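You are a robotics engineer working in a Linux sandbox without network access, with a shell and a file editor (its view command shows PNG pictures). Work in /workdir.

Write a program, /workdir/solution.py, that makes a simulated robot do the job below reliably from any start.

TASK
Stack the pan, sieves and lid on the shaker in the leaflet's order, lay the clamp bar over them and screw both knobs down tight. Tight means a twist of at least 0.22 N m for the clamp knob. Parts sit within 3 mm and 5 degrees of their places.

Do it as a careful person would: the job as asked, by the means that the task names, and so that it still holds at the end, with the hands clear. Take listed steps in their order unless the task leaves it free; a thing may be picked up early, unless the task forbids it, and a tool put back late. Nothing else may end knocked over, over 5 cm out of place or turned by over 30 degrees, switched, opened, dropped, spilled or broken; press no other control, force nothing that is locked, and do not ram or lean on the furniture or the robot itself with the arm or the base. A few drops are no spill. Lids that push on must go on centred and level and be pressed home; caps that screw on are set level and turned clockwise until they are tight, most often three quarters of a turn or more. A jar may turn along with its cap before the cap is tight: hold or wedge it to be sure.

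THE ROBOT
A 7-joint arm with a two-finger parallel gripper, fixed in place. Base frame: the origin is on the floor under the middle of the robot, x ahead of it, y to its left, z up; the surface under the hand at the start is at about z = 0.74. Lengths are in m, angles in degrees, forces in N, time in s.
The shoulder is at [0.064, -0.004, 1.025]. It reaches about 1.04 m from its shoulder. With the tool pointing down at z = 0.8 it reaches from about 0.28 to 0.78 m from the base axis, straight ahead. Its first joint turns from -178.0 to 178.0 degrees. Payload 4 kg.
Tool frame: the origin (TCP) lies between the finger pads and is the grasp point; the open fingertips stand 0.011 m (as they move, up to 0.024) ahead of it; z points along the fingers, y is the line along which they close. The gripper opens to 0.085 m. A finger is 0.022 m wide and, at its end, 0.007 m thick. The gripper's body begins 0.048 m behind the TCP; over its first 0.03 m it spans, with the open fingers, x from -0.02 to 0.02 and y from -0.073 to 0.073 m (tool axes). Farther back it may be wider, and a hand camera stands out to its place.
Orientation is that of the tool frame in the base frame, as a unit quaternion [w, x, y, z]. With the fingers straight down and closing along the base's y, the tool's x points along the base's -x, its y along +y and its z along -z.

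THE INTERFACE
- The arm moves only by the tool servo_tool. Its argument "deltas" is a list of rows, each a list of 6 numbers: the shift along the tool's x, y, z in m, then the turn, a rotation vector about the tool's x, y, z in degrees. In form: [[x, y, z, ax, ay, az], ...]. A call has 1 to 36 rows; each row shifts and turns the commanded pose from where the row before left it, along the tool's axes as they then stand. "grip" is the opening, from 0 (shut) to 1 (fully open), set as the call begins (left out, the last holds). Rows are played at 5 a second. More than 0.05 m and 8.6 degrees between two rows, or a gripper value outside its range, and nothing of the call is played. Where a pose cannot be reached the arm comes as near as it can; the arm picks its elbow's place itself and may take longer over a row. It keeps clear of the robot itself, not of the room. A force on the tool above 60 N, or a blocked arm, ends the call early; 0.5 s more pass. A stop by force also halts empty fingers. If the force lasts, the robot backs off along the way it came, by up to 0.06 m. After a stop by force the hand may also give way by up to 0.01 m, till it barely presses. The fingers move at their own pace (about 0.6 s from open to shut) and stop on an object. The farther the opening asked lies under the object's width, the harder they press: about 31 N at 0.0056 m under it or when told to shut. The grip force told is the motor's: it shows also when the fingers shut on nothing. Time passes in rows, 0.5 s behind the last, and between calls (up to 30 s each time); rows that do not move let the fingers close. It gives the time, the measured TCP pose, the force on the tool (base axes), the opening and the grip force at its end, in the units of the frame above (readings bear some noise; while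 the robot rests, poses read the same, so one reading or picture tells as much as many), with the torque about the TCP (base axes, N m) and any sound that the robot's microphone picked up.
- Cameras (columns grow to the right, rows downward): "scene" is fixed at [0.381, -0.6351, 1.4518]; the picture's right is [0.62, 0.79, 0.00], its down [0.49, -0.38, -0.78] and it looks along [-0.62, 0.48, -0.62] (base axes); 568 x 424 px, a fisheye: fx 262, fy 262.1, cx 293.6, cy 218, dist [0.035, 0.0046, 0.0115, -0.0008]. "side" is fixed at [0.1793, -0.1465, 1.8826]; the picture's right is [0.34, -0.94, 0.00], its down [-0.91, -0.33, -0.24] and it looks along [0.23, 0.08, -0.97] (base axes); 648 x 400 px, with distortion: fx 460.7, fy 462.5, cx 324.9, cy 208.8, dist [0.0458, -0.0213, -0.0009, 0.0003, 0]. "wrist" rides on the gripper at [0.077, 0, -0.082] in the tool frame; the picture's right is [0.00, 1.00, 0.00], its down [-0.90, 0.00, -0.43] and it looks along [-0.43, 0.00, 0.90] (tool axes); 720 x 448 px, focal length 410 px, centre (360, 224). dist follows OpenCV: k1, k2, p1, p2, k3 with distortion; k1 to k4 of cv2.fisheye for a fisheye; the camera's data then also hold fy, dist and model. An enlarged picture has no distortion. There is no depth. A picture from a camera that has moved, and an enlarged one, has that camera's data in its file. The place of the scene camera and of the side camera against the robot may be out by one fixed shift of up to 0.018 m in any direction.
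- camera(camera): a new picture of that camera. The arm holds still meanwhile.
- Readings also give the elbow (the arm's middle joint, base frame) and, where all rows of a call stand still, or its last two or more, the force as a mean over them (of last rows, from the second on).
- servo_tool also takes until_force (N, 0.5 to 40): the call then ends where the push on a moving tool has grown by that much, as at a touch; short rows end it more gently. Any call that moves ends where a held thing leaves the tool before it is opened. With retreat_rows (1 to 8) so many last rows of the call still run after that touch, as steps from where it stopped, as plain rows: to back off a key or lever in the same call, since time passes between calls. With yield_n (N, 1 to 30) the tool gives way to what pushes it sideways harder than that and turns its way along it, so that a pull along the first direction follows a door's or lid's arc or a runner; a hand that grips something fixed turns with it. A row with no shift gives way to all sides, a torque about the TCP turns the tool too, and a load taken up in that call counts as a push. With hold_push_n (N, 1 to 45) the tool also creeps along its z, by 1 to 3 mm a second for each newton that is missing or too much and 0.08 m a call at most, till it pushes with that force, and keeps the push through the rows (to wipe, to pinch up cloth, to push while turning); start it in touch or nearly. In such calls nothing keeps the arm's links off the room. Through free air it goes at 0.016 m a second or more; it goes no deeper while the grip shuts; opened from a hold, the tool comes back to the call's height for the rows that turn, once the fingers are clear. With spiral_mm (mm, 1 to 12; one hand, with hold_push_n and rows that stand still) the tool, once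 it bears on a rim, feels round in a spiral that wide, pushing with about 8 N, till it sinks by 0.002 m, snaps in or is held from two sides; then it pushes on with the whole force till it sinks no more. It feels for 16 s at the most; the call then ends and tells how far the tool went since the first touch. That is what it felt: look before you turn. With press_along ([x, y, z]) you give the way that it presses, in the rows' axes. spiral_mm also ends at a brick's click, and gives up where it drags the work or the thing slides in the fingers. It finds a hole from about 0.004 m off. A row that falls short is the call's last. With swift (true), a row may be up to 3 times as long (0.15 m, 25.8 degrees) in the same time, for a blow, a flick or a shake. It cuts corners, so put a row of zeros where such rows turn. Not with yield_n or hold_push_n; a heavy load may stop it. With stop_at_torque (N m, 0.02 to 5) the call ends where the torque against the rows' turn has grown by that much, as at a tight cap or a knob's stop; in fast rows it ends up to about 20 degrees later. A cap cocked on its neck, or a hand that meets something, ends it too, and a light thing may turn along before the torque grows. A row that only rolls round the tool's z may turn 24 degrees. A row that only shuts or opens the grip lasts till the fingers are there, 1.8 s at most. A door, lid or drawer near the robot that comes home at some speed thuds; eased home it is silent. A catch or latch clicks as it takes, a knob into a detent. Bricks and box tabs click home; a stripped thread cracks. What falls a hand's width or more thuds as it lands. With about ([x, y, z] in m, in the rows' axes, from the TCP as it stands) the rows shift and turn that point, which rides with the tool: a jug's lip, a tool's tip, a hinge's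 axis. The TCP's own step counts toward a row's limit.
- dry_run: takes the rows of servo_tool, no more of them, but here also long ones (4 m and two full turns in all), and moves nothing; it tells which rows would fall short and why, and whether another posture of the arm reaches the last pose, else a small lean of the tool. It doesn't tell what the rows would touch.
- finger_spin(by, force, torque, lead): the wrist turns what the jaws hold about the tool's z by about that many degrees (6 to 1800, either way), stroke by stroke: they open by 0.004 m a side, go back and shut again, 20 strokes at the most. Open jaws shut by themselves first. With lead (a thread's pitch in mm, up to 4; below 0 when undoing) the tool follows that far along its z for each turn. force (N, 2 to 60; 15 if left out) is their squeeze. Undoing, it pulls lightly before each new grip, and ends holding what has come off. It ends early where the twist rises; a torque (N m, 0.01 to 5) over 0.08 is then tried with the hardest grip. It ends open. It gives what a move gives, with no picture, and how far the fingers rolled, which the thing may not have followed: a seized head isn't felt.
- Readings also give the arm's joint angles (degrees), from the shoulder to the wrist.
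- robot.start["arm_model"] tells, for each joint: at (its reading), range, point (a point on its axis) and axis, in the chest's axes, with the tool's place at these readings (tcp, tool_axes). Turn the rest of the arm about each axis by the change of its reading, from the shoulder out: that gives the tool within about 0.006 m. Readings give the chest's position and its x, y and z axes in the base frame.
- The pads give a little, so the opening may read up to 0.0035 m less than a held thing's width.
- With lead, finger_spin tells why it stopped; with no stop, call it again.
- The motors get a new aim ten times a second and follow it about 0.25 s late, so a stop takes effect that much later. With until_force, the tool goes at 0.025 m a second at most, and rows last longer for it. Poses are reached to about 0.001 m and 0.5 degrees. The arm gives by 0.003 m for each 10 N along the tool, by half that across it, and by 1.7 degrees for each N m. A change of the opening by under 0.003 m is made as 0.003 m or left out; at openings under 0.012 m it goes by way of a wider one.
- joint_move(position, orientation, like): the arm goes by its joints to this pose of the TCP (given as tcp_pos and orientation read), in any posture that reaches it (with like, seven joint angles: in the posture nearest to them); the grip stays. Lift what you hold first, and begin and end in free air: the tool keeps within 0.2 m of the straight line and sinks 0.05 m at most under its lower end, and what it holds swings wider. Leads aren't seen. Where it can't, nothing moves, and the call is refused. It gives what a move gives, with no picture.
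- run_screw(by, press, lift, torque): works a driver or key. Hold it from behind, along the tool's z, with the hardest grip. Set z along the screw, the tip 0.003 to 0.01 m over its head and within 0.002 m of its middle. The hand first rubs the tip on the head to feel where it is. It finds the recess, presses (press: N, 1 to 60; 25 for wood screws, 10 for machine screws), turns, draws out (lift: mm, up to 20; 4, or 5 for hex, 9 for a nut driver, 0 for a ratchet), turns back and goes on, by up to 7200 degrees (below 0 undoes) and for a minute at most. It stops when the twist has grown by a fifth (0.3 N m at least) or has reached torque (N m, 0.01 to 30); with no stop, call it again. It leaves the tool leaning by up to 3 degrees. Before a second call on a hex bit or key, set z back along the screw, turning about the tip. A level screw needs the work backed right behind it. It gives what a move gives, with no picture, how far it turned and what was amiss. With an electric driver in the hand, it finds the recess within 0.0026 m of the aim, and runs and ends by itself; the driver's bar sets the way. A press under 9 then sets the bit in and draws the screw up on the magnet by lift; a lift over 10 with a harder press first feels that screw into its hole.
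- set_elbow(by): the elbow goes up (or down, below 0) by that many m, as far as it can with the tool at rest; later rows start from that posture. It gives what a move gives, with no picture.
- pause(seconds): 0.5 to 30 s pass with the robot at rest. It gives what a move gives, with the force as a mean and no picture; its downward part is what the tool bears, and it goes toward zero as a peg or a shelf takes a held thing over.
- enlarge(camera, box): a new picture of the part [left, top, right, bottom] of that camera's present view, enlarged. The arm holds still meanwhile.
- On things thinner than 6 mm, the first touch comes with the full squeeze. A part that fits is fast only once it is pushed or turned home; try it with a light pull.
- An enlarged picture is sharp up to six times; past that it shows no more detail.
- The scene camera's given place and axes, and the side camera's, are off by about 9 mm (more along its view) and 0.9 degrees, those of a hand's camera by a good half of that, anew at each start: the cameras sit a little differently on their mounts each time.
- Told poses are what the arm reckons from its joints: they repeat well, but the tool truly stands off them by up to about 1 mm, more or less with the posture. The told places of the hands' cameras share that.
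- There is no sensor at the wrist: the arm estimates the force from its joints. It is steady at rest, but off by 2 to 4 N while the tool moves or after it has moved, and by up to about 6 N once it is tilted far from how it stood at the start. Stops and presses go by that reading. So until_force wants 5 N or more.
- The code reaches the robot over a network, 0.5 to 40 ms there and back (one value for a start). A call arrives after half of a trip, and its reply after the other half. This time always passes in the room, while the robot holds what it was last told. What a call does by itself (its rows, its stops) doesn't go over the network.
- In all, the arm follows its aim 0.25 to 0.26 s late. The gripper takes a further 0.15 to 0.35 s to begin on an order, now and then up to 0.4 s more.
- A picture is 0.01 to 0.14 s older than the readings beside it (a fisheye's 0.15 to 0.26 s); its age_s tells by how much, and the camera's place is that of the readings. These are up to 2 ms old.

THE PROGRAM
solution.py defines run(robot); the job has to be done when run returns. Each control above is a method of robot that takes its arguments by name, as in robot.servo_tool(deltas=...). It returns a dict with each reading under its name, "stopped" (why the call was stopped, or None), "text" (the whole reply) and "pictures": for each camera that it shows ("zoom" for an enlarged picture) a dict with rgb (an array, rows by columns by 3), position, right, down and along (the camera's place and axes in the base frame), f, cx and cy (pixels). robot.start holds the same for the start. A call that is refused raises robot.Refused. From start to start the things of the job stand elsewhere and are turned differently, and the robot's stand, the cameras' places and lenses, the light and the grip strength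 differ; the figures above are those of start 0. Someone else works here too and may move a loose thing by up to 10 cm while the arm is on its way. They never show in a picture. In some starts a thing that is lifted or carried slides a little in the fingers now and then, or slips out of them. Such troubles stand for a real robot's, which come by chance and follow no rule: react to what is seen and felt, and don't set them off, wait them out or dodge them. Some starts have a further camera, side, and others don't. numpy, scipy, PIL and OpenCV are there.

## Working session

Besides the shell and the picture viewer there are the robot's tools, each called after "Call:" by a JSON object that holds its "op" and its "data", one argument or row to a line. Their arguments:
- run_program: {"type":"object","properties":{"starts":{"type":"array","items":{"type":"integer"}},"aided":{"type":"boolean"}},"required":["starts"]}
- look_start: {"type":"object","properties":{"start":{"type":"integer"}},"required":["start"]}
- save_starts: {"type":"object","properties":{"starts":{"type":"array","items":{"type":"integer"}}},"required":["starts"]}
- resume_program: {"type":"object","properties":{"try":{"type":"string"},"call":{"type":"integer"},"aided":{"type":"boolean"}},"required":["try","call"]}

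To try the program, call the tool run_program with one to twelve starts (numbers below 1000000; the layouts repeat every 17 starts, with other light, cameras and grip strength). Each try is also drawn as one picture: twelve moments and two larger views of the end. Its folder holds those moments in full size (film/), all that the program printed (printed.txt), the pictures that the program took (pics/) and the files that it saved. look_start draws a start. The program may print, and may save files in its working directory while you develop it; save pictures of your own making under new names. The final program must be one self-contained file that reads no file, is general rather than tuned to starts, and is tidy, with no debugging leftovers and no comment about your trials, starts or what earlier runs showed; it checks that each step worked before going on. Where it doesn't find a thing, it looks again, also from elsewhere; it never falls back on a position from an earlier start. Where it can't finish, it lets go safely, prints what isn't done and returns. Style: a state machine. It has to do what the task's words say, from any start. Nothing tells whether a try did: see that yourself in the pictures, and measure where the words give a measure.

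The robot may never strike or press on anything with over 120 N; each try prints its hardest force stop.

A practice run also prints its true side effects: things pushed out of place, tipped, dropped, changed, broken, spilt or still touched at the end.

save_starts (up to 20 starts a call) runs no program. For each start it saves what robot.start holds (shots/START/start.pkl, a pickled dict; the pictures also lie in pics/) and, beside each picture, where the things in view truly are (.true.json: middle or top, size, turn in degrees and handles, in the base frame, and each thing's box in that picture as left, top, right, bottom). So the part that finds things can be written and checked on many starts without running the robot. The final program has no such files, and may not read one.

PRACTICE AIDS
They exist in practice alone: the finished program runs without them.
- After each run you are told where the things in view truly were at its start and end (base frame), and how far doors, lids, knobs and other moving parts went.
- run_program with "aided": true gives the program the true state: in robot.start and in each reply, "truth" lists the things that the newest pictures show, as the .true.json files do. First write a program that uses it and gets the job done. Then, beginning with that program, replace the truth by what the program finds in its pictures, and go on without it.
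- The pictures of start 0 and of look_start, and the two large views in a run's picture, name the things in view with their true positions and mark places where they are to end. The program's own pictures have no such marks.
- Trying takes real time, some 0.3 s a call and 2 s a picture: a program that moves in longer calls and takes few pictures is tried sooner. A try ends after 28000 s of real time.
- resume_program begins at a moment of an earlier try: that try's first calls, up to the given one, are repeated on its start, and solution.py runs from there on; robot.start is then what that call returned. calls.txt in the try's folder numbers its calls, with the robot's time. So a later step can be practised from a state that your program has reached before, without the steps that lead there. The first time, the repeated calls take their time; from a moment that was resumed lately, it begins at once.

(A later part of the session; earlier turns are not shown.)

Call:
{"op": "run_program", "data": {
  "starts": [120,121,122,123,124,125,126,127],
  "aided": true
}}

```text
start 120: the program ran to its end; ended at 976 s after 288 calls; force stops 0; side effects: none; picture: runs/025_start120/film.png
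truly, at the start (base frame, m): catch pan middle [0.488, 0.206, 0.752], turned -31.0 degrees; purple sieve middle [0.381, 0.382, 0.752], turned -73.0 degrees; blue sieve middle [0.37, -0.139, 0.752], turned -30.0 degrees; green sieve middle [0.587, 0.348, 0.752], turned 2.0 degrees; yellow sieve middle [0.583, -0.175, 0.752], turned -12.0 degrees; orange sieve middle [0.359, 0.131, 0.752], turned -57.0 degrees; red sieve middle [0.607, -0.343, 0.752], turned -70.0 degrees; white sieve middle [0.628, -0.047, 0.752], turned -161.0 degrees; sieve lid middle [0.439, -0.265, 0.754], turned -112.0 degrees; clamp bar middle [0.816, -0.188, 0.746], turned -108.0 degrees; clamp knob middle [0.322, 0.0, 0.75], turned 84.0 degrees; clamp knob middle [0.704, 0.105, 0.75], turned 25.0 degrees
truly, at the end (base frame, m): catch pan middle [0.49, 0.0, 0.808], turned -115.0 degrees; purple sieve middle [0.491, 0.0, 0.826], turned -38.0 degrees; blue sieve middle [0.491, 0.0, 0.844], turned 78.0 degrees; green sieve middle [0.491, 0.0, 0.862], turned -113.0 degrees; yellow sieve middle [0.49, -0.001, 0.88], turned 71.0 degrees; orange sieve middle [0.49, -0.001, 0.898], turned -105.0 degrees; red sieve middle [0.49, 0.0, 0.916], turned -78.0 degrees; white sieve middle [0.49, 0.0, 0.934], turned 169.0 degrees; sieve lid middle [0.49, 0.0, 0.953], turned -76.0 degrees; clamp bar middle [0.49, 0.0, 0.957], turned 90.0 degrees; clamp knob middle [0.49, -0.075, 0.973], turned 74.0 degrees; clamp knob middle [0.49, 0.075, 0.973], turned -93.0 degrees

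start 121: the program ran to its end; ended at 987 s after 298 calls; force stops 0; side effects: none; picture: runs/025_start121/film.png
truly, at the start (base frame, m): catch pan middle [0.541, 0.102, 0.752], turned -74.0 degrees; purple sieve middle [0.277, 0.237, 0.752], turned 176.0 degrees; blue sieve middle [0.557, -0.031, 0.752], turned 176.0 degrees; green sieve middle [0.532, 0.259, 0.752], turned -43.0 degrees; yellow sieve middle [0.338, -0.342, 0.752], turned 172.0 degrees; orange sieve middle [0.393, 0.295, 0.752], turned 133.0 degrees; red sieve middle [0.46, -0.426, 0.752], turned -149.0 degrees; white sieve middle [0.245, 0.088, 0.752], turned -127.0 degrees; sieve lid middle [0.386, -0.548, 0.754], turned 111.0 degrees; clamp bar middle [0.575, -0.244, 0.746], turned 96.0 degrees; clamp knob middle [0.491, -0.328, 0.75], turned 86.0 degrees; clamp knob middle [0.403, 0.124, 0.75], turned 89.0 degrees
truly, at the end (base frame, m): catch pan middle [0.39, -0.101, 0.808], turned -147.0 degrees; purple sieve middle [0.39, -0.101, 0.826], turned 44.0 degrees; blue sieve middle [0.391, -0.101, 0.844], turned 91.0 degrees; green sieve middle [0.391, -0.101, 0.862], turned -142.0 degrees; yellow sieve middle [0.391, -0.101, 0.88], turned 160.0 degrees; orange sieve middle [0.391, -0.101, 0.898], turned 50.0 degrees; red sieve middle [0.391, -0.101, 0.916], turned -143.0 degrees; white sieve middle [0.392, -0.101, 0.934], turned 178.0 degrees; sieve lid middle [0.391, -0.101, 0.953], turned 152.0 degrees; clamp bar middle [0.389, -0.101, 0.957], turned 89.0 degrees; clamp knob middle [0.39, -0.175, 0.973], turned 55.0 degrees; clamp knob middle [0.39, -0.025, 0.973], turned 28.0 degrees
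#93 PICK green sieve - the green sieve is not gripped

start 122: the program ran to its end; ended at 970 s after 300 calls; force stops 0; side effects: none; picture: runs/025_start122/film.png
truly, at the start (base frame, m): catch pan middle [0.436, 0.082, 0.752], turned -57.0 degrees; purple sieve middle [0.463, 0.236, 0.752], turned 139.0 degrees; blue sieve middle [0.459, -0.381, 0.752], turned 179.0 degrees; green sieve middle [0.715, 0.223, 0.752], turned -22.0 degrees; yellow sieve middle [0.448, -0.547, 0.752], turned 161.0 degrees; orange sieve middle [0.64, 0.086, 0.752], turned 100.0 degrees; red sieve middle [0.876, -0.234, 0.752], turned -77.0 degrees; white sieve middle [0.702, -0.02, 0.752], turned 92.0 degrees; sieve lid middle [0.418, -0.241, 0.754], turned 161.0 degrees; clamp bar middle [0.648, -0.281, 0.746], turned -109.0 degrees; clamp knob middle [0.548, -0.467, 0.75], turned 171.0 degrees; clamp knob middle [0.446, -0.02, 0.75], turned 70.0 degrees
truly, at the end (base frame, m): catch pan middle [0.539, -0.15, 0.808], turned -123.0 degrees; purple sieve middle [0.54, -0.15, 0.826], turned 25.0 degrees; blue sieve middle [0.54, -0.15, 0.844], turned 138.0 degrees; green sieve middle [0.541, -0.149, 0.862], turned -120.0 degrees; yellow sieve middle [0.541, -0.149, 0.88], turned 149.0 degrees; orange sieve middle [0.54, -0.15, 0.898], turned 51.0 degrees; red sieve middle [0.54, -0.151, 0.916], turned -88.0 degrees; white sieve middle [0.54, -0.151, 0.934], turned 59.0 degrees; sieve lid middle [0.54, -0.15, 0.953], turned 161.0 degrees; clamp bar middle [0.539, -0.15, 0.957], turned -90.0 degrees; clamp knob middle [0.54, -0.225, 0.973], turned -176.0 degrees; clamp knob middle [0.54, -0.075, 0.973], turned 87.0 degrees
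#168 VERIFY red sieve - the red sieve sits askew or high

start 123: the program ran to its end; ended at 1008 s after 297 calls; force stops 0; side effects: none; picture: runs/025_start123/film.png
truly, at the start (base frame, m): catch pan middle [0.586, 0.073, 0.752], turned -13.0 degrees; purple sieve middle [0.384, 0.315, 0.752], turned 26.0 degrees; blue sieve middle [0.542, -0.405, 0.752], turned -156.0 degrees; green sieve middle [0.647, 0.204, 0.752], turned 81.0 degrees; yellow sieve middle [0.416, -0.492, 0.752], turned 87.0 degrees; orange sieve middle [0.537, 0.249, 0.752], turned -79.0 degrees; red sieve middle [0.563, -0.264, 0.752], turned -39.0 degrees; white sieve middle [0.37, 0.13, 0.752], turned 61.0 degrees; sieve lid middle [0.374, -0.369, 0.754], turned 89.0 degrees; clamp bar middle [0.742, -0.14, 0.746], turned -138.0 degrees; clamp knob middle [0.35, -0.01, 0.75], turned 147.0 degrees; clamp knob middle [0.606, -0.167, 0.75], turned -105.0 degrees
truly, at the end (base frame, m): catch pan middle [0.491, -0.1, 0.808], turned -80.0 degrees; purple sieve middle [0.491, -0.1, 0.826], turned -107.0 degrees; blue sieve middle [0.491, -0.101, 0.844], turned 156.0 degrees; green sieve middle [0.491, -0.101, 0.862], turned -20.0 degrees; yellow sieve middle [0.491, -0.1, 0.88], turned 73.0 degrees; orange sieve middle [0.492, -0.1, 0.898], turned -145.0 degrees; red sieve middle [0.491, -0.1, 0.916], turned -50.0 degrees; white sieve middle [0.491, -0.1, 0.934], turned 2.0 degrees; sieve lid middle [0.491, -0.101, 0.953], turned 125.0 degrees; clamp bar middle [0.49, -0.101, 0.957], turned 91.0 degrees; clamp knob middle [0.49, -0.025, 0.973], turned -166.0 degrees; clamp knob middle [0.49, -0.175, 0.973], turned 177.0 degrees
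#231 SEAT bar - the bar does not sink into its seat

start 124: the program ran to its end; ended at 1003 s after 306 calls; force stops 0; side effects: none; picture: runs/025_start124/film.png
truly, at the start (base frame, m): catch pan middle [0.725, 0.11, 0.752], turned -81.0 degrees; purple sieve middle [0.59, 0.1, 0.752], turned 83.0 degrees; blue sieve middle [0.446, -0.09, 0.752], turned -177.0 degrees; green sieve middle [0.727, 0.245, 0.752], turned -78.0 degrees; yellow sieve middle [0.502, -0.477, 0.752], turned 45.0 degrees; orange sieve middle [0.746, -0.035, 0.752], turned 115.0 degrees; red sieve middle [0.801, -0.438, 0.752], turned -119.0 degrees; white sieve middle [0.435, 0.036, 0.752], turned 34.0 degrees; sieve lid middle [0.586, -0.354, 0.754], turned -78.0 degrees; clamp bar middle [0.785, -0.232, 0.746], turned -92.0 degrees; clamp knob middle [0.433, -0.203, 0.75], turned -63.0 degrees; clamp knob middle [0.579, 0.261, 0.75], turned -163.0 degrees
truly, at the end (base frame, m): catch pan middle [0.59, -0.1, 0.808], turned 170.0 degrees; purple sieve middle [0.59, -0.1, 0.826], turned -16.0 degrees; blue sieve middle [0.59, -0.101, 0.844], turned 79.0 degrees; green sieve middle [0.59, -0.101, 0.862], turned -177.0 degrees; yellow sieve middle [0.589, -0.101, 0.88], turned 26.0 degrees; orange sieve middle [0.589, -0.101, 0.898], turned 78.0 degrees; red sieve middle [0.589, -0.1, 0.916], turned -116.0 degrees; white sieve middle [0.59, -0.101, 0.934], turned -8.0 degrees; sieve lid middle [0.59, -0.1, 0.953], turned -54.0 degrees; clamp bar middle [0.589, -0.1, 0.957], turned -90.0 degrees; clamp knob middle [0.59, -0.175, 0.973], turned -105.0 degrees; clamp knob middle [0.59, -0.025, 0.973], turned 150.0 degrees
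#203 PICK lid - slip z118

start 125: the program ran to its end; ended at 946 s after 282 calls; force stops 0; side effects: none; picture: runs/025_start125/film.png
truly, at the start (base frame, m): catch pan middle [0.669, 0.069, 0.752], turned -155.0 degrees; purple sieve middle [0.43, 0.131, 0.752], turned 51.0 degrees; blue sieve middle [0.761, -0.168, 0.752], turned 161.0 degrees; green sieve middle [0.706, 0.225, 0.752], turned 116.0 degrees; yellow sieve middle [0.446, -0.572, 0.752], turned 32.0 degrees; orange sieve middle [0.543, 0.269, 0.752], turned -98.0 degrees; red sieve middle [0.572, -0.448, 0.752], turned 178.0 degrees; white sieve middle [0.406, -0.033, 0.752], turned -11.0 degrees; sieve lid middle [0.687, -0.313, 0.754], turned 108.0 degrees; clamp bar middle [0.66, -0.108, 0.746], turned -88.0 degrees; clamp knob middle [0.368, -0.343, 0.75], turned -104.0 degrees; clamp knob middle [0.412, -0.256, 0.75], turned 33.0 degrees
truly, at the end (base frame, m): catch pan middle [0.541, -0.15, 0.808], turned 146.0 degrees; purple sieve middle [0.54, -0.15, 0.826], turned -57.0 degrees; blue sieve middle [0.54, -0.15, 0.844], turned 70.0 degrees; green sieve middle [0.54, -0.15, 0.862], turned 19.0 degrees; yellow sieve middle [0.54, -0.151, 0.88], turned 7.0 degrees; orange sieve middle [0.54, -0.151, 0.898], turned -171.0 degrees; red sieve middle [0.539, -0.15, 0.916], turned 179.0 degrees; white sieve middle [0.54, -0.15, 0.934], turned -39.0 degrees; sieve lid middle [0.54, -0.15, 0.953], turned 120.0 degrees; clamp bar middle [0.54, -0.15, 0.957], turned -90.0 degrees; clamp knob middle [0.54, -0.075, 0.973], turned -95.0 degrees; clamp knob middle [0.54, -0.225, 0.973], turned -52.0 degrees

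start 126: the program ran to its end; ended at 1210 s after 361 calls; force stops 0; side effects: none; picture: runs/025_start126/film.png
truly, at the start (base frame, m): catch pan middle [0.55, -0.073, 0.752], turned 80.0 degrees; purple sieve middle [0.475, 0.144, 0.752], turned -134.0 degrees; blue sieve middle [0.432, -0.468, 0.752], turned -167.0 degrees; green sieve middle [0.592, 0.065, 0.752], turned 5.0 degrees; yellow sieve middle [0.318, -0.381, 0.752], turned 16.0 degrees; orange sieve middle [0.502, 0.313, 0.752], turned 15.0 degrees; red sieve middle [0.574, -0.442, 0.752], turned -96.0 degrees; white sieve middle [0.289, -0.1, 0.752], turned -34.0 degrees; sieve lid middle [0.481, -0.316, 0.754], turned -20.0 degrees; clamp bar middle [0.654, -0.24, 0.746], turned 86.0 degrees; clamp knob middle [0.36, -0.293, 0.75], turned -179.0 degrees; clamp knob middle [0.367, 0.156, 0.75], turned 66.0 degrees
truly, at the end (base frame, m): catch pan middle [0.44, -0.101, 0.808], turned 32.0 degrees; purple sieve middle [0.44, -0.101, 0.826], turned 117.0 degrees; blue sieve middle [0.44, -0.101, 0.844], turned 155.0 degrees; green sieve middle [0.441, -0.101, 0.862], turned -84.0 degrees; yellow sieve middle [0.441, -0.1, 0.88], turned 8.0 degrees; orange sieve middle [0.441, -0.101, 0.898], turned -69.0 degrees; red sieve middle [0.44, -0.101, 0.916], turned -109.0 degrees; white sieve middle [0.44, -0.101, 0.934], turned -40.0 degrees; sieve lid middle [0.44, -0.1, 0.953], turned 3.0 degrees; clamp bar middle [0.44, -0.101, 0.957], turned 90.0 degrees; clamp knob middle [0.44, -0.175, 0.973], turned 175.0 degrees; clamp knob middle [0.44, -0.025, 0.973], turned 17.0 degrees
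#71 PICK blue sieve - the blue sieve is not gripped
#146 CARRY orange sieve - slip z115
#164 CARRY orange sieve - slip z115
#208 CARRY red sieve - the red sieve is not seen in the fingers
#210 CARRY red sieve - the red sieve is not seen in the fingers
#212 CARRY red sieve - the red sieve is not seen in the fingers

start 127: the program ran to its end; ended at 545 s after 232 calls; force stops 0; side effects: none; picture: runs/025_start127/film.png
truly, at the start (base frame, m): catch pan middle [0.685, 0.104, 0.752], turned -91.0 degrees; purple sieve middle [0.419, 0.066, 0.752], turned -32.0 degrees; blue sieve middle [0.672, -0.388, 0.752], turned -2.0 degrees; green sieve middle [0.44, 0.354, 0.752], turned 166.0 degrees; yellow sieve middle [0.403, -0.373, 0.752], turned -117.0 degrees; orange sieve middle [0.593, 0.299, 0.752], turned 1.0 degrees; red sieve middle [0.762, -0.153, 0.752], turned -21.0 degrees; white sieve middle [0.477, 0.236, 0.752], turned -20.0 degrees; sieve lid middle [0.523, -0.405, 0.754], turned -1.0 degrees; clamp bar middle [0.647, -0.191, 0.746], turned 91.0 degrees; clamp knob middle [0.481, -0.286, 0.75], turned -5.0 degrees; clamp knob middle [0.59, 0.19, 0.75], turned -153.0 degrees
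truly, at the end (base frame, m): catch pan middle [0.541, 0.0, 0.808], turned -42.0 degrees; purple sieve middle [0.54, 0.0, 0.826], turned -129.0 degrees; blue sieve middle [0.7, -0.41, 0.752], turned 84.0 degrees; green sieve middle [0.44, 0.354, 0.752], turned 166.0 degrees; yellow sieve middle [0.403, -0.373, 0.752], turned -117.0 degrees; orange sieve middle [0.593, 0.299, 0.752], turned 1.0 degrees; red sieve middle [0.762, -0.153, 0.752], turned -21.0 degrees; white sieve middle [0.477, 0.236, 0.752], turned -20.0 degrees; sieve lid middle [0.523, -0.405, 0.754], turned -1.0 degrees; clamp bar middle [0.647, -0.191, 0.746], turned 91.0 degrees; clamp knob middle [0.481, -0.286, 0.75], turned -5.0 degrees; clamp knob middle [0.59, 0.19, 0.75], turned -153.0 degrees
#69 PICK blue sieve - the blue sieve is not gripped
Not done: blue sieve, green sieve, yellow sieve, orange sieve, red sieve, white sieve, lid, bar, knob, knob - the blue sieve is not gripped
```

```bash
cd /workdir; sed -n '/^LOCATE blue/,$p' runs/025_start127/out.txt | grep -v "seated" | cut -c1-170 | head -80
```

```text
LOCATE blue sieve
   #63 servo 5  t160 [577.7   3.2 980.5 -85.5   0.1   0.6] g19.9 [1.7 0.6 1. ] [ -2  31  -4  77   2  72 -88]  
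   #64 servo 20  t164 [ 646.3 -334.7  981.5   -2.6    0.    -0.2] g19.9 [-0.1  0.9  0.5] [-32  61 -17  19  15 101  24]  
   #65 servo 8  t166 [ 673.8 -348.2  856.    -2.1   -0.1   -0.1] g19.9 [0.2 0.3 1.7] [-32  69 -16  23  15  88  24]  
   #66 pic 19
  found bar[ 646.  -191.1   91.1]s0.91d0.00 blue sieve[ 671.8 -387.9    0. ]s0.83d0.34
PICK blue sieve
   #67 servo 5  t169 [ 673.6 -349.3  815.7   -2.6    0.3    0.2] g19.9 [1.8 0.4 0.7] [-33  70 -16  29  15  82  23]  
   #68 servo 10 {'until_force': 10} t172 [ 673.8 -349.3  776.7   -2.6   -0.2   -0.1] g19.9 [1.  1.3 0.4] [-34  73 -18  30  18  78  22]  
   #69 servo 4 {'grip': 0.0} t173 [ 673.8 -349.2  776.7   -2.6   -0.2   -0.1] g0.0 [1.4 1.2 0.4] [-34  73 -18  30  18  78  22]  
  !! the blue sieve is not gripped
RECOVER blue sieve
   #70 servo 4 {'grip': 0.23529411764705882} t175 [ 673.8 -349.3  776.7   -2.6   -0.2   -0.1] g19.9 [1.2 1.  0.5] [-34  73 -18  30  18  78  22]  
   #71 servo 8  t177 [ 673.1 -349.4  857.    -2.1   -0.1   -0.2] g19.9 [0.8 0.2 0.7] [-33  70 -18  23  17  88  24]  
CHOOSE blue sieve
LOCATE blue sieve
   #72 pic 20
  found bar[ 646.1 -191.    91.1]s0.91d0.00 blue sieve[ 738.8 -420.2    0. ]s0.83d0.04
   #73 servo 4 {'grip': 1.0} t183 [ 673.  -349.8  856.9   -2.1    0.2    0.1] g85.2 [ 0.8  1.2 -0.1] [-33  69 -18  24  17  88  24]  
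   #74 servo 13  t186 [ 719.1 -405.8  839.2  -35.9   15.8   -0.3] g85.2 [1.3 1.4 0.6] [-34  66 -12  36  14  63 -10]  
   #75 pic 21
  found blue sieve[ 739.  -419.8    0. ]s0.81d0.22
PICK blue sieve
   #76 servo 5  t190 [ 729.1 -412.   801.5  -36.1   16.2    0.1] g85.2 [1.7 1.3 0.7] [-34  70 -12  34  14  61 -10]  
   #77 servo 11 {'until_force': 10} t193 [ 737.  -419.4  763.3  -36.1   16.2    0.1] g85.2 [ 1.   1.2 -0.4] [-34  75 -12  29  14  60  -9]  
   #78 servo 4 {'grip': 0.0} t195 [ 737.4 -419.7  763.1  -36.1   15.8    0.2] g79.6 [0.9 1.1 0.5] [-34  76 -12  28  14  61  -9]  
   #79 servo 5  t196 [ 737.8 -418.3  778.4  -35.6   16.4    0.1] g79.6 [ 1.1  1.2 -1.1] [-34  74 -12  29  14  61  -8]  
   #80 servo 7  t198 [ 719.3 -405.5  839.3  -35.9   15.7   -0.3] g79.6 [1.2 1.1 0.6] [-34  66 -11  36  13  64 -10]  
PUT_BACK blue sieve
   #81 servo 4  t200 [ 698.2 -409.7  830.6  -30.2   16.3    0.1] g79.6 [ 1.9  1.4 -0.9] [-38  63 -14  45  13  57  -3]  
   #82 servo 4  t201 [ 697.6 -409.4  803.9  -29.8   16.1   -0. ] g79.6 [ 1.4  1.6 -1. ] [-38  65 -15  46  16  54  -4]  
   #83 servo 19 {'until_force': 6} t205 [ 698.8 -410.4  762.8  -29.9   16.1    0.1] g79.6 [1.4 1.4 0.6] [-38  68 -14  47  16  50  -4]  stopped in row 17: the force on the
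   #84 servo 4 {'grip': 1.0} t206 [ 698.3 -409.7  762.8  -29.9   16.1    0.1] g85.2 [ 1.2  0.8 -0.6] [-38  68 -14  47  16  50  -4]  
   #85 servo 8  t209 [ 678.7 -398.9  839.4  -30.3   16.2   -0. ] g85.2 [0.7 0.9 0. ] [-39  59 -15  53  15  54  -4]  
CHOOSE blue sieve
LOCATE blue sieve
   #86 servo 4  t212 [ 690.5 -404.5  842.9  -29.4    8.3    0. ] g85.2 [ 1.4  0.2 -0.8] [-36  69 -14  26  14  77   0]  
   #87 pic 22
  found blue sieve[ 701.2 -411.3    0. ]s0.80d0.14
PICK blue sieve
   #88 servo 5  t216 [ 696.1 -407.7  802.7  -36.2    7.8    0.2] g85.2 [0.8 0.7 0.6] [-35  73 -13  24  13  75  -7]  
   #89 servo 10 {'until_force': 10} t219 [ 700.6 -410.7  763.   -35.9    8.    -0.2] g85.2 [0.7 1.2 0.3] [-35  77 -12  24  13  72  -6]  
   #90 servo 4 {'grip': 0.0} t221 [ 700.7 -410.6  763.5  -36.     8.    -0.1] g80.0 [0.6 1.6 0.1] [-35  77 -12  24  13  72  -6]  
   #91 servo 5  t222 [ 700.4 -410.7  778.   -36.     8.    -0.1] g80.0 [0.4 0.4 0.3] [-35  76 -12  23  13  74  -6]  
   #92 servo 7  t224 [ 691.2 -404.2  842.6  -36.     8.    -0.1] g80.0 [ 0.3  1.4 -0.4] [-35  70 -12  25  12  78  -6]  
PUT_BACK blue sieve
   #93 servo 4  t226 [ 699.1 -409.3  830.2  -30.3    7.9   -0.2] g80.0 [0.6 0.7 0. ] [-35  73 -13  19  12  80   0]  
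   #94 servo 4  t227 [ 699.3 -409.6  803.   -29.8    8.1    0.3] g80.0 [1.6 0.9 0.2] [-35  74 -13  22  12  76   0]  
   #95 servo 19 {'until_force': 6} t230 [ 700.8 -409.8  767.1  -29.8    8.    -0.2] g80.0 [1.2 0.8 0.2] [-35  76 -12  24  12  72   0]  stopped in row 16: the force on the
   #96 servo 4 {'grip': 1.0} t232 [ 699.6 -409.7  767.3  -29.8    8.    -0.2] g85.2 [1.6 0.5 0.6] [-35  76 -12  25  12  72   0]  
   #97 servo 8  t234 [ 690.3 -403.9  846.   -29.8    8.    -0.2] g85.2 [1.1 1.5 1.8] [-35  69 -12  26  12  78   0]  
CHOOSE blue sieve
LOCATE blue sieve
   #98 pic 23
  found blue sieve[ 700.8 -409.4    0. ]s0.79d0.12
PICK blue sieve
   #99 servo 5  t242 [ 695.7 -405.6  802.5  -35.9    8.     0.2] g85.2 [1.  1.5 1.1] [-35  72 -11  26  11  74  -6]  
   #100 servo 10 {'until_force': 10} t244 [ 700.1 -408.8  764.   -36.1    7.9   -0.2] g85.2 [0.1 1.1 0.6] [-34  76 -10  24  11  72  -6]  
   #101 servo 4 {'grip': 0.0} t246 [ 700.  -408.8  764.2  -36.1    7.9   -0.1] g80.4 [-0.1  1.1  1. ] [-34  76 -10  24  11  72  -6]  
   #102 servo 5  t248 [ 700.4 -409.   778.5  -36.1    8.    -0.1] g80.4 [0.4 1.  0.4] [-34  76 -10  24  11  73  -6]  
   #103 servo 7  t250 [ 690.5 -401.6  842.5  -36.1    8.    -0.1] g80.4 [ 0.9  0.7 -0.9] [-34  69 -10  26  11  77  -6]  
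PUT_BACK blue sieve
   #104 servo 4  t251 [ 699.9 -410.1  829.9  -30.     8.3    0.1] g80.4 [1.4 1.1 0. ] [-35  73 -11  20  10  79   1]  
   #105 servo 4  t252 [ 698.9 -409.3  804.3  -30.1    7.8    0.3] g80.4 [0.6 0.4 0.2] [-35  74 -11  22  10  77   1]  
   #106 servo 19 {'until_force': 6} t256 [ 699.2 -409.5  764.2  -30.     7.8   -0.2] g80.4 [0.8 0.3 1.4] [-35  76 -10  24  10  72   0]  stopped in row 17: the force on th
   #107 servo 4 {'grip': 1.0} t258 [ 699.2 -409.5  764.1  -30.     7.8   -0.2] g85.2 [0.8 0.6 0.8] [-35  76 -10  24  10  72   0]  
   #108 servo 8  t260 [ 689.6 -403.6  843.   -30.     7.8   -0.2] g85.2 [ 0.4  1.  -0.4] [-35  70 -10  25  10  78   0]  
CHOOSE blue sieve
LOCATE blue sieve
   #109 pic 24
  found blue sieve[ 699.9 -409.7    0. ]s0.79d0.12
PICK blue sieve
   #110 servo 5  t267 [ 694.5 -405.6  802.4  -35.8    8.    -0.3] g85.2 [ 1.6  1.3 -0.3] [-34  72  -9  27  10  73  -6]  
   #111 servo 10 {'until_force': 10} t270 [ 698.7 -409.7  764.1  -35.9    8.2    0.3] g85.2 [ 1.7  1.  -0.4] [-34  75  -9  26   9  70  -6]  
   #112 servo 4 {'grip': 0.0} t272 [ 699.  -409.4  764.9  -35.9    8.2    0.3] g80.4 [1.3 0.8 1.6] [-34  75  -9  26   9  70  -6]  
   #113 servo 5  t273 [ 698.9 -408.5  776.9  -36.2    7.8    0. ] g79.6 [ 0.1  0.  -0.7] [-34  75  -9  25   9  73  -6]  
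   #114 servo 7  t275 [ 690.2 -402.4  843.1  -36.2    8.    -0. ] g79.6 [0.8 1.3 0. ] [-34  69  -9  26   9  77  -6]  
PUT_BACK blue sieve
   #115 servo 4  t277 [ 698.3 -410.   830.3  -29.8    8.2   -0.2] g79.6 [-0.2  0.6 -0.4] [-34  72 -10  21   9  78   1]  
   #116 servo 4  t278 [ 699.1 -410.7  803.7  -29.9    8.3    0.3] g79.6 [ 1.9  1.8 -1.2] [-35  74 -10  23   9  75   1]  
```

```bash
cd /workdir; sed -n '/^PICK red/,/^SEAT red/p' runs/025_start126/out.txt | grep -v "seated" | cut -c1-150 | head -50; echo; sed -n '/^CARRY bar/,/^VERIFY bar/p' runs/025_start123/out.txt | cut -c1-260 | head -40; echo;  sed -n '/^SEAT red/,/^LOCATE white/p' runs/025_start122/out.txt | cut -c1-150 | head -40
```

```text
PICK red sieve
   #198 servo 5  t455 [ 548.  -470.6  815.3  -40.7   -0.1    0.2] g20.1 [-0.7 -0.2 -0.2] [-35  65  28  44 -26  76  14]  
   #199 servo 10 {'until_force': 10} t458 [ 548.2 -470.6  776.2  -40.7   -0.    -0.3] g20.1 [ 0.5  0.1 -1.8] [-35  67  28  46 -26  72  15]  
   #200 servo 4 {'grip': 0.0} t459 [ 548.3 -470.6  776.3  -40.7    0.1   -0.2] g3.6 [ 0.4  0.2 -1.6] [-35  67  28  46 -26  72  15]  
   #201 servo 5  t461 [ 547.5 -471.1  791.5  -40.6   -0.     0.1] g3.6 [-0.5 -2.2 -1.4] [-35  66  27  45 -26  74  15]  
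   #202 servo 7  t463 [ 548.1 -470.4  855.7  -40.7   -0.     0.1] g3.6 [-1.   0.  -1.8] [-36  62  28  40 -25  81  13]  
CARRY red sieve
   #203 pic 48
  held red sieve [ -0.2  38.6 -36.3  40.7   0.1   0.1] -> [ -0.7  38.3 -36.6  40.9   0.4  -0.1] 0.65
   #204 servo 11  t466 [ 506.2 -273.8  855.4  -40.6   -0.1    0.2] g3.6 [-0.7  1.5 -1.3] [-14  42  30  87 -23  58  10]  
   #205 servo 10  t468 [ 506.9 -274.6 1040.5  -40.7   -0.2   -0.4] g3.6 [ 0.8  0.6 -1.1] [-13  32  34  67 -17  85   4]  
   #206 servo 10  t471 [ 416.  -129.1 1040.3  -41.2   -0.2   -0.4] g3.6 [ 0.7 -0.7 -1.9] [  7  11  34  96  -6  74 -14]  
   #207 servo 5  t473 [ 415.3 -128.8  968.6  -40.7   -0.5   -0.1] g3.6 [-1.2  0.  -1.1] [  5  16  32 106 -10  62 -10]  
   #208 pic 49
  held red sieve [ -0.7  38.3 -36.6  40.9   0.4  -0.1] -> [ -1.   39.5 -31.   41.    1.7  -0.1] 0.42
  !! the red sieve is not seen in the fingers
RECOVER red sieve
   #209 servo 4 {'grip': 0.0} t474 [ 415.4 -128.8  968.7  -40.7   -0.5   -0.1] g3.6 [-1.2  0.  -1.2] [  5  16  32 106 -10  62 -10]  
CARRY red sieve
   #210 pic 50
  held red sieve [ -0.7  38.3 -36.6  40.9   0.4  -0.1] -> [ -0.9  39.6 -31.   41.    1.8  -0.2] 0.4
  !! the red sieve is not seen in the fingers
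RECOVER red sieve
   #211 servo 4 {'grip': 0.0} t476 [ 415.4 -128.8  968.7  -40.7   -0.5   -0.1] g3.6 [-1.2  0.  -1.2] [  5  16  32 106 -10  62 -10]  
CARRY red sieve
   #212 pic 51
  held red sieve [ -0.7  38.3 -36.6  40.9   0.4  -0.1] -> [ -1.   39.5 -30.9  41.    1.3  -0. ] 0.4
  !! the red sieve is not seen in the fingers
RECOVER red sieve
   #213 servo 4 {'grip': 0.0} t477 [ 415.4 -128.8  968.7  -40.7   -0.5   -0.1] g3.6 [-1.2  0.  -1.1] [  5  16  32 106 -10  62 -10]  
PUT_BACK red sieve
   #214 servo 5  t479 [ 415.4 -128.8 1040.2  -40.7   -0.5   -0.1] g3.6 [ 1.1  1.1 -2.1] [  6  11  33  96  -6  74 -13]  
   #215 servo 14  t483 [ 531.7   95.8 1040.9  -30.3   -0.4    0.1] g3.6 [ 1.  0. -2.] [ 27  25  25  77 -11  81 -32]  
   #216 servo 11  t485 [531.6  95.7 817.5 -29.8  -0.5  -0. ] g3.6 [-0.5  0.8 -0.5] [ 24  40  21  98 -18  46 -25]  
   #217 servo 19 {'until_force': 6} t488 [531.5  96.3 785.7 -29.8  -0.5  -0. ] g3.2 [-1.3  1.7  1. ] [ 24  43  19  99 -20  42 -24]  stopped in row 13:
   #218 servo 4 {'grip': 0.23529411764705882} t490 [531.5  96.3 785.7 -29.8  -0.5  -0. ] g20.1 [-1.2  1.5  0.2] [ 24  43  19  99 -20  42 -24]  
   #219 servo 8  t492 [531.5  96.4 865.9 -29.8  -0.5  -0. ] g20.1 [ 0.2  0.7 -0.8] [ 25  35  22  95 -16  53 -27]  
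CHOOSE red sieve
LOCATE red sieve
   #220 servo 6  t494 [539.9  92.3 856.3 -15.4   0.4  -0.2] g20.1 [-1.2  0.4 -0.5] [ 22  36  18  94 -13  51 -15]  
   #221 pic 52
  found red sieve[549.7 129.9   0. ]s0.66d0.24
PICK red sieve
   #222 servo 5  t497 [539.4  93.  816.  -14.8  -0.3  -0.2] g20.1 [ 0.2  0.6 -0.8] [ 21  40  16  96 -15  46 -13]  
   #223 servo 11 {'until_force': 10} t500 [539.4  93.2 775.4 -15.1   0.1   0.2] g20.1 [-0.7  1.  -0.6] [ 20  44  15  98 -16  40 -12]  
   #224 servo 4 {'grip': 0.0} t501 [539.4  93.3 775.4 -15.1   0.1   0.1] g4.1 [-0.6  1.1 -0.6] [ 20  44  15  98 -16  40 -12]  
   #225 servo 6  t503 [539.8  92.4 790.7 -15.1   0.1   0.1] g4.1 [ 0.3  0.9 -2.4] [ 20  42  15  97 -16  42 -13]  
   #226 servo 7  t505 [539.6  92.7 855.8 -15.6   0.1   0.1] g4.1 [ 0.3  0.  -1.5] [ 22  36  17  94 -13  51 -15]  
CARRY red sieve
   #227 pic 53

CARRY bar
   #221 pic 48
  held bar [ -0.1  -0.9 -24.8   0.2   0.   -0.1] -> [ -0.6  -0.3 -24.8   0.1  -0.5  -0.7] 0.82
   #222 servo 12  t462 [ 660.1 -127.9  843.2   -1.1    0.3    0.1] g32.0 [-0.3  0.2 -1.3] [ -6  51  13  65 -11  65  18]  
   #223 servo 10  t465 [ 659.3 -128.8 1040.2   -1.1   -0.1    0.3] g32.0 [-0.6  3.2 -1.7] [ -8  46  13  39 -10  96  15]  
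   #224 servo 21  t469 [ 490.3  -99.4 1039.1  -90.1    0.7    0.9] g32.0 [ 0.   0.8 -1.6] [ 12  20  35  87 -11  76 -66]  
   #225 servo 3  t470 [ 489.8  -99.5 1021.5  -90.7    0.7    0.7] g32.0 [-0.2 -0.1 -1.2] [ 12  20  35  89 -12  73 -66]  
   #226 pic 49
  held bar [ -0.6  -0.3 -24.8   0.1  -0.5  -0.7] -> [ -0.6   0.1 -24.6  -0.   -1.3  -0.3] 0.76
   #227 servo 6  t472 [ 490.2  -99.6 1006.1  -90.2    1.3    0.3] g32.0 [-1.6 -0.4 -1.2] [ 12  21  35  91 -12  71 -66]  
   #228 servo 3  t474 [ 489.9  -99.4 1005.   -90.2    1.3    0.3] g32.0 [-1.   0.2 -1.1] [ 12  22  35  91 -12  71 -66]  
SEAT bar
   #229 servo 24 {'until_force': 6} t478 [ 490.  -100.2  979.6  -90.     0.5    0.6] g32.0 [-2.3  0.8 -0.6] [ 11  23  34  94 -13  67 -64]  stopped in row 21: the force on the tool changed by as much as was asked; the commanded pose now lies on the row's line, 
   #230 servo 2 {'spiral_mm': 3} t495 [ 489.8 -100.2  979.1  -91.1    1.2   -0.1] g32.0 [-9.3  5.4  7.5] [ 11  23  34  94 -12  67 -66]  
   spiral t: 495.2 | tcp_pos: [0.4898, -0.1002, 0.9791] | orientation: [-0.008, -0.7, 0.714, -0.007] | contact_force: [-9.3, 5.4, 7.5] | mean force: [-2.51, 2.51, 5.83] | torque: [0.14, 0.15, 0.36] | finger_gap: 0.032 | grip_force: 44.6 | joint angles: [11.3, 
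   #231 servo 10  t498 [ 493.1 -102.6 1012.2  -91.     1.5    0.5] g32.0 [-1.1  2.1 -3.1] [ 12  21  34  90 -11  72 -67]  
  !! the bar does not sink into its seat
  seat err bar [ 251.4  -40.6 -212.1  131.9    0.     0. ]
RECOVER bar
   #232 servo 4 {'grip': 0.0} t499 [ 493.1 -102.6 1012.4  -91.     1.5    0.5] g32.0 [-1.   1.8 -3.2] [ 12  21  34  90 -11  72 -67]  
CARRY bar
   #233 pic 50
  held bar [ -0.6   0.1 -24.6  -0.   -1.3  -0.3] -> [ -0.3   0.3 -28.9   0.3  -0.8   1. ] 0.74
   #234 servo 4  t501 [ 493.5 -102.1 1039.9  -91.     1.5    0.5] g32.0 [-0.3  1.5 -1.9] [ 12  20  35  86 -10  76 -67]  
   #235 servo 3  t502 [ 490.   -99.4 1040.2  -90.4    1.    -0.8] g32.0 [ 0.1  1.3 -2.3] [ 11  21  34  85 -11  78 -67]  
   #236 servo 3  t503 [ 490.   -99.4 1025.4  -90.3    0.9   -1.1] g32.0 [-0.9  1.7 -2.2] [ 11  21  34  87 -11  76 -66]  
   #237 pic 51
  held bar [ -0.3   0.3 -28.9   0.3  -0.8   1. ] -> [ -0.7   0.9 -29.4   0.1  -1.    2. ] 0.76
   #238 servo 5  t505 [ 490.8  -98.6 1011.1  -90.3    0.8   -2.1] g32.0 [ 0.2  1.2 -0.6] [ 11  23  34  87 -11  75 -66]  
   #239 servo 4  t506 [ 490.1  -99.6 1009.5  -90.5    1.3   -1.9] g32.0 [0. 0. 0.] [ 11  23  34  88 -11  74 -66]  
SEAT bar
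   #240 servo 24 {'until_force': 6} t511 [ 489.3 -100.3  979.7  -90.     1.2   -1.5] g32.0 [ 0.  -0.3 -0.1] [ 11  24  33  92 -12  69 -65]  stopped in row 23: the force on the tool changed by as much as was asked; the commanded pose now lies on the row's line, 
   #241 servo 4 {'grip': 0.5411764705882353} t513 [ 489.3 -100.2  979.8  -90.     1.2   -1.5] g46.5 [-0.6  0.3  1. ] [ 11  24  33  92 -12  69 -65]  
  seat err bar [-0.6 -1.1 -0.6  0.3  0.2  0.4]
VERIFY bar

SEAT red sieve
   #165 servo 12 {'until_force': 6} t355 [ 514.1 -176.3  941.5  -32.2   27.2   -3.6] g4.3 [0.5 0.1 3.7] [ -6  17   9 116  21  24 -36]  
   #166 servo 4 {'grip': 0.23529411764705882} t356 [ 514.1 -176.3  940.   -32.1   26.7   -3.8] g19.9 [0.1 0.  2. ] [ -7  17   9 115  21  25 -35]  
  seat err red sieve [ 0.9 -0.1 -1.4  0.3  0.4 -0.2]
VERIFY red sieve
   #167 servo 7  t358 [ 513.3 -175.9 1000.8  -31.9   26.7   -3.9] g19.9 [0.  2.8 0.3] [ -8  12   7 109  17  36 -30]  
   #168 pic 38
  seated red sieve [ 3.4  3.  -0.8  0.   0.8  1.1] 0.86
  !! the red sieve sits askew or high
  verify err red sieve [ 3.4  3.  -0.8  0.   0.8  1.1]
RECOVER red sieve
CHOOSE red sieve
LOCATE red sieve
   #169 servo 11  t362 [ 513.6 -174.6 1018.2  -47.     0.1    1.3] g19.9 [-1.3  0.5 -0.6] [-20  25   3  80  -3  75 -24]  
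   #170 pic 39
  seated red sieve [-0.4 -0.3  0.6  0.  -0.3 -1.1] 0.84
PICK red sieve
   #171 servo 5  t363 [ 514.  -173.   979.6  -47.     0.3    0.4] g19.9 [-0.4 -0.5  0. ] [-19  27   4  84  -2  69 -24]  
   #172 servo 10 {'until_force': 10} t366 [ 515.4 -173.7  940.4  -47.     0.3    0.4] g19.9 [ 0.4  0.1 -0.1] [-19  29   4  88  -2  63 -24]  
   #173 servo 4 {'grip': 0.0} t368 [ 515.3 -173.7  940.3  -47.     0.3    0.4] g4.0 [ 0.3  0.4 -0.3] [-19  29   4  88  -2  63 -24]  
   #174 servo 5  t369 [ 515.1 -173.3  955.9  -47.     0.3    0.4] g4.0 [ 0.2 -0.3 -0.8] [-19  28   4  86  -2  65 -24]  
   #175 servo 7  t371 [ 514.3 -172.8 1020.1  -46.7    0.5    0.1] g4.0 [ 0.1 -0.8 -0.1] [-18  25   4  79  -2  76 -24]  
CARRY red sieve
   #176 pic 40
  held red sieve [ -0.8  38.2 -36.4  28.9  -0.   -0.1] -> [ -0.9  38.  -36.5  28.9  -0.1   0.2] 0.8
   #177 servo 4  t373 [ 515.5 -178.9  980.4  -41.     0.3   -0.1] g4.0 [ 0.4 -0.3 -0.9] [-20  27   3  83  -1  70 -18]  
   #178 servo 3  t374 [ 515.6 -178.9  968.3  -41.     0.3   -0.1] g4.0 [-0.5 -0.1  0.3] [-20  28   3  84  -1  68 -18]  
   #179 pic 41
  held red sieve [ -0.9  38.  -36.5  28.9  -0.1   0.2] -> [ -0.6  38.3 -36.3  28.8   0.1   0.2] 0.83
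   #180 servo 6  t376 [ 515.  -179.2  953.   -41.    -0.1   -0.4] g4.0 [ 0.   0.  -0.4] [-20  29   3  86  -1  66 -18]  
   #181 servo 4  t377 [ 515.7 -179.2  950.6  -41.    -0.1   -0.4] g4.0 [-0.1  0.3 -0.6] [-20  29   3  86  -1  65 -18]  
SEAT red sieve
   #182 servo 11 {'until_force': 6} t380 [ 515.7 -179.1  940.5  -41.    -0.    -0.3] g4.0 [-0.1  0.4  1.2] [-20  30   3  87  -1  64 -18]  stopped in r
   #183 servo 4 {'grip': 0.23529411764705882} t382 [ 515.7 -179.1  940.5  -41.    -0.    -0.3] g19.9 [0.3 0.1 0.7] [-20  30   3  87  -1  64 -18]  
  seat err red sieve [ 0.3 -0.1 -0.4 -0.  -0.   0. ]
VERIFY red sieve
   #184 servo 7  t383 [ 515.7 -179.3 1000.1  -41.    -0.    -0.3] g19.9 [-0.3  0.4  0.3] [-19  27   3  80  -1  73 -18]  
   #185 pic 42
  seated red sieve [ 0.3  0.  -0.2  0.   0.  -0.2] 0.84
  verify err red sieve [ 0.3  0.  -0.2  0.   0.  -0.2]
```

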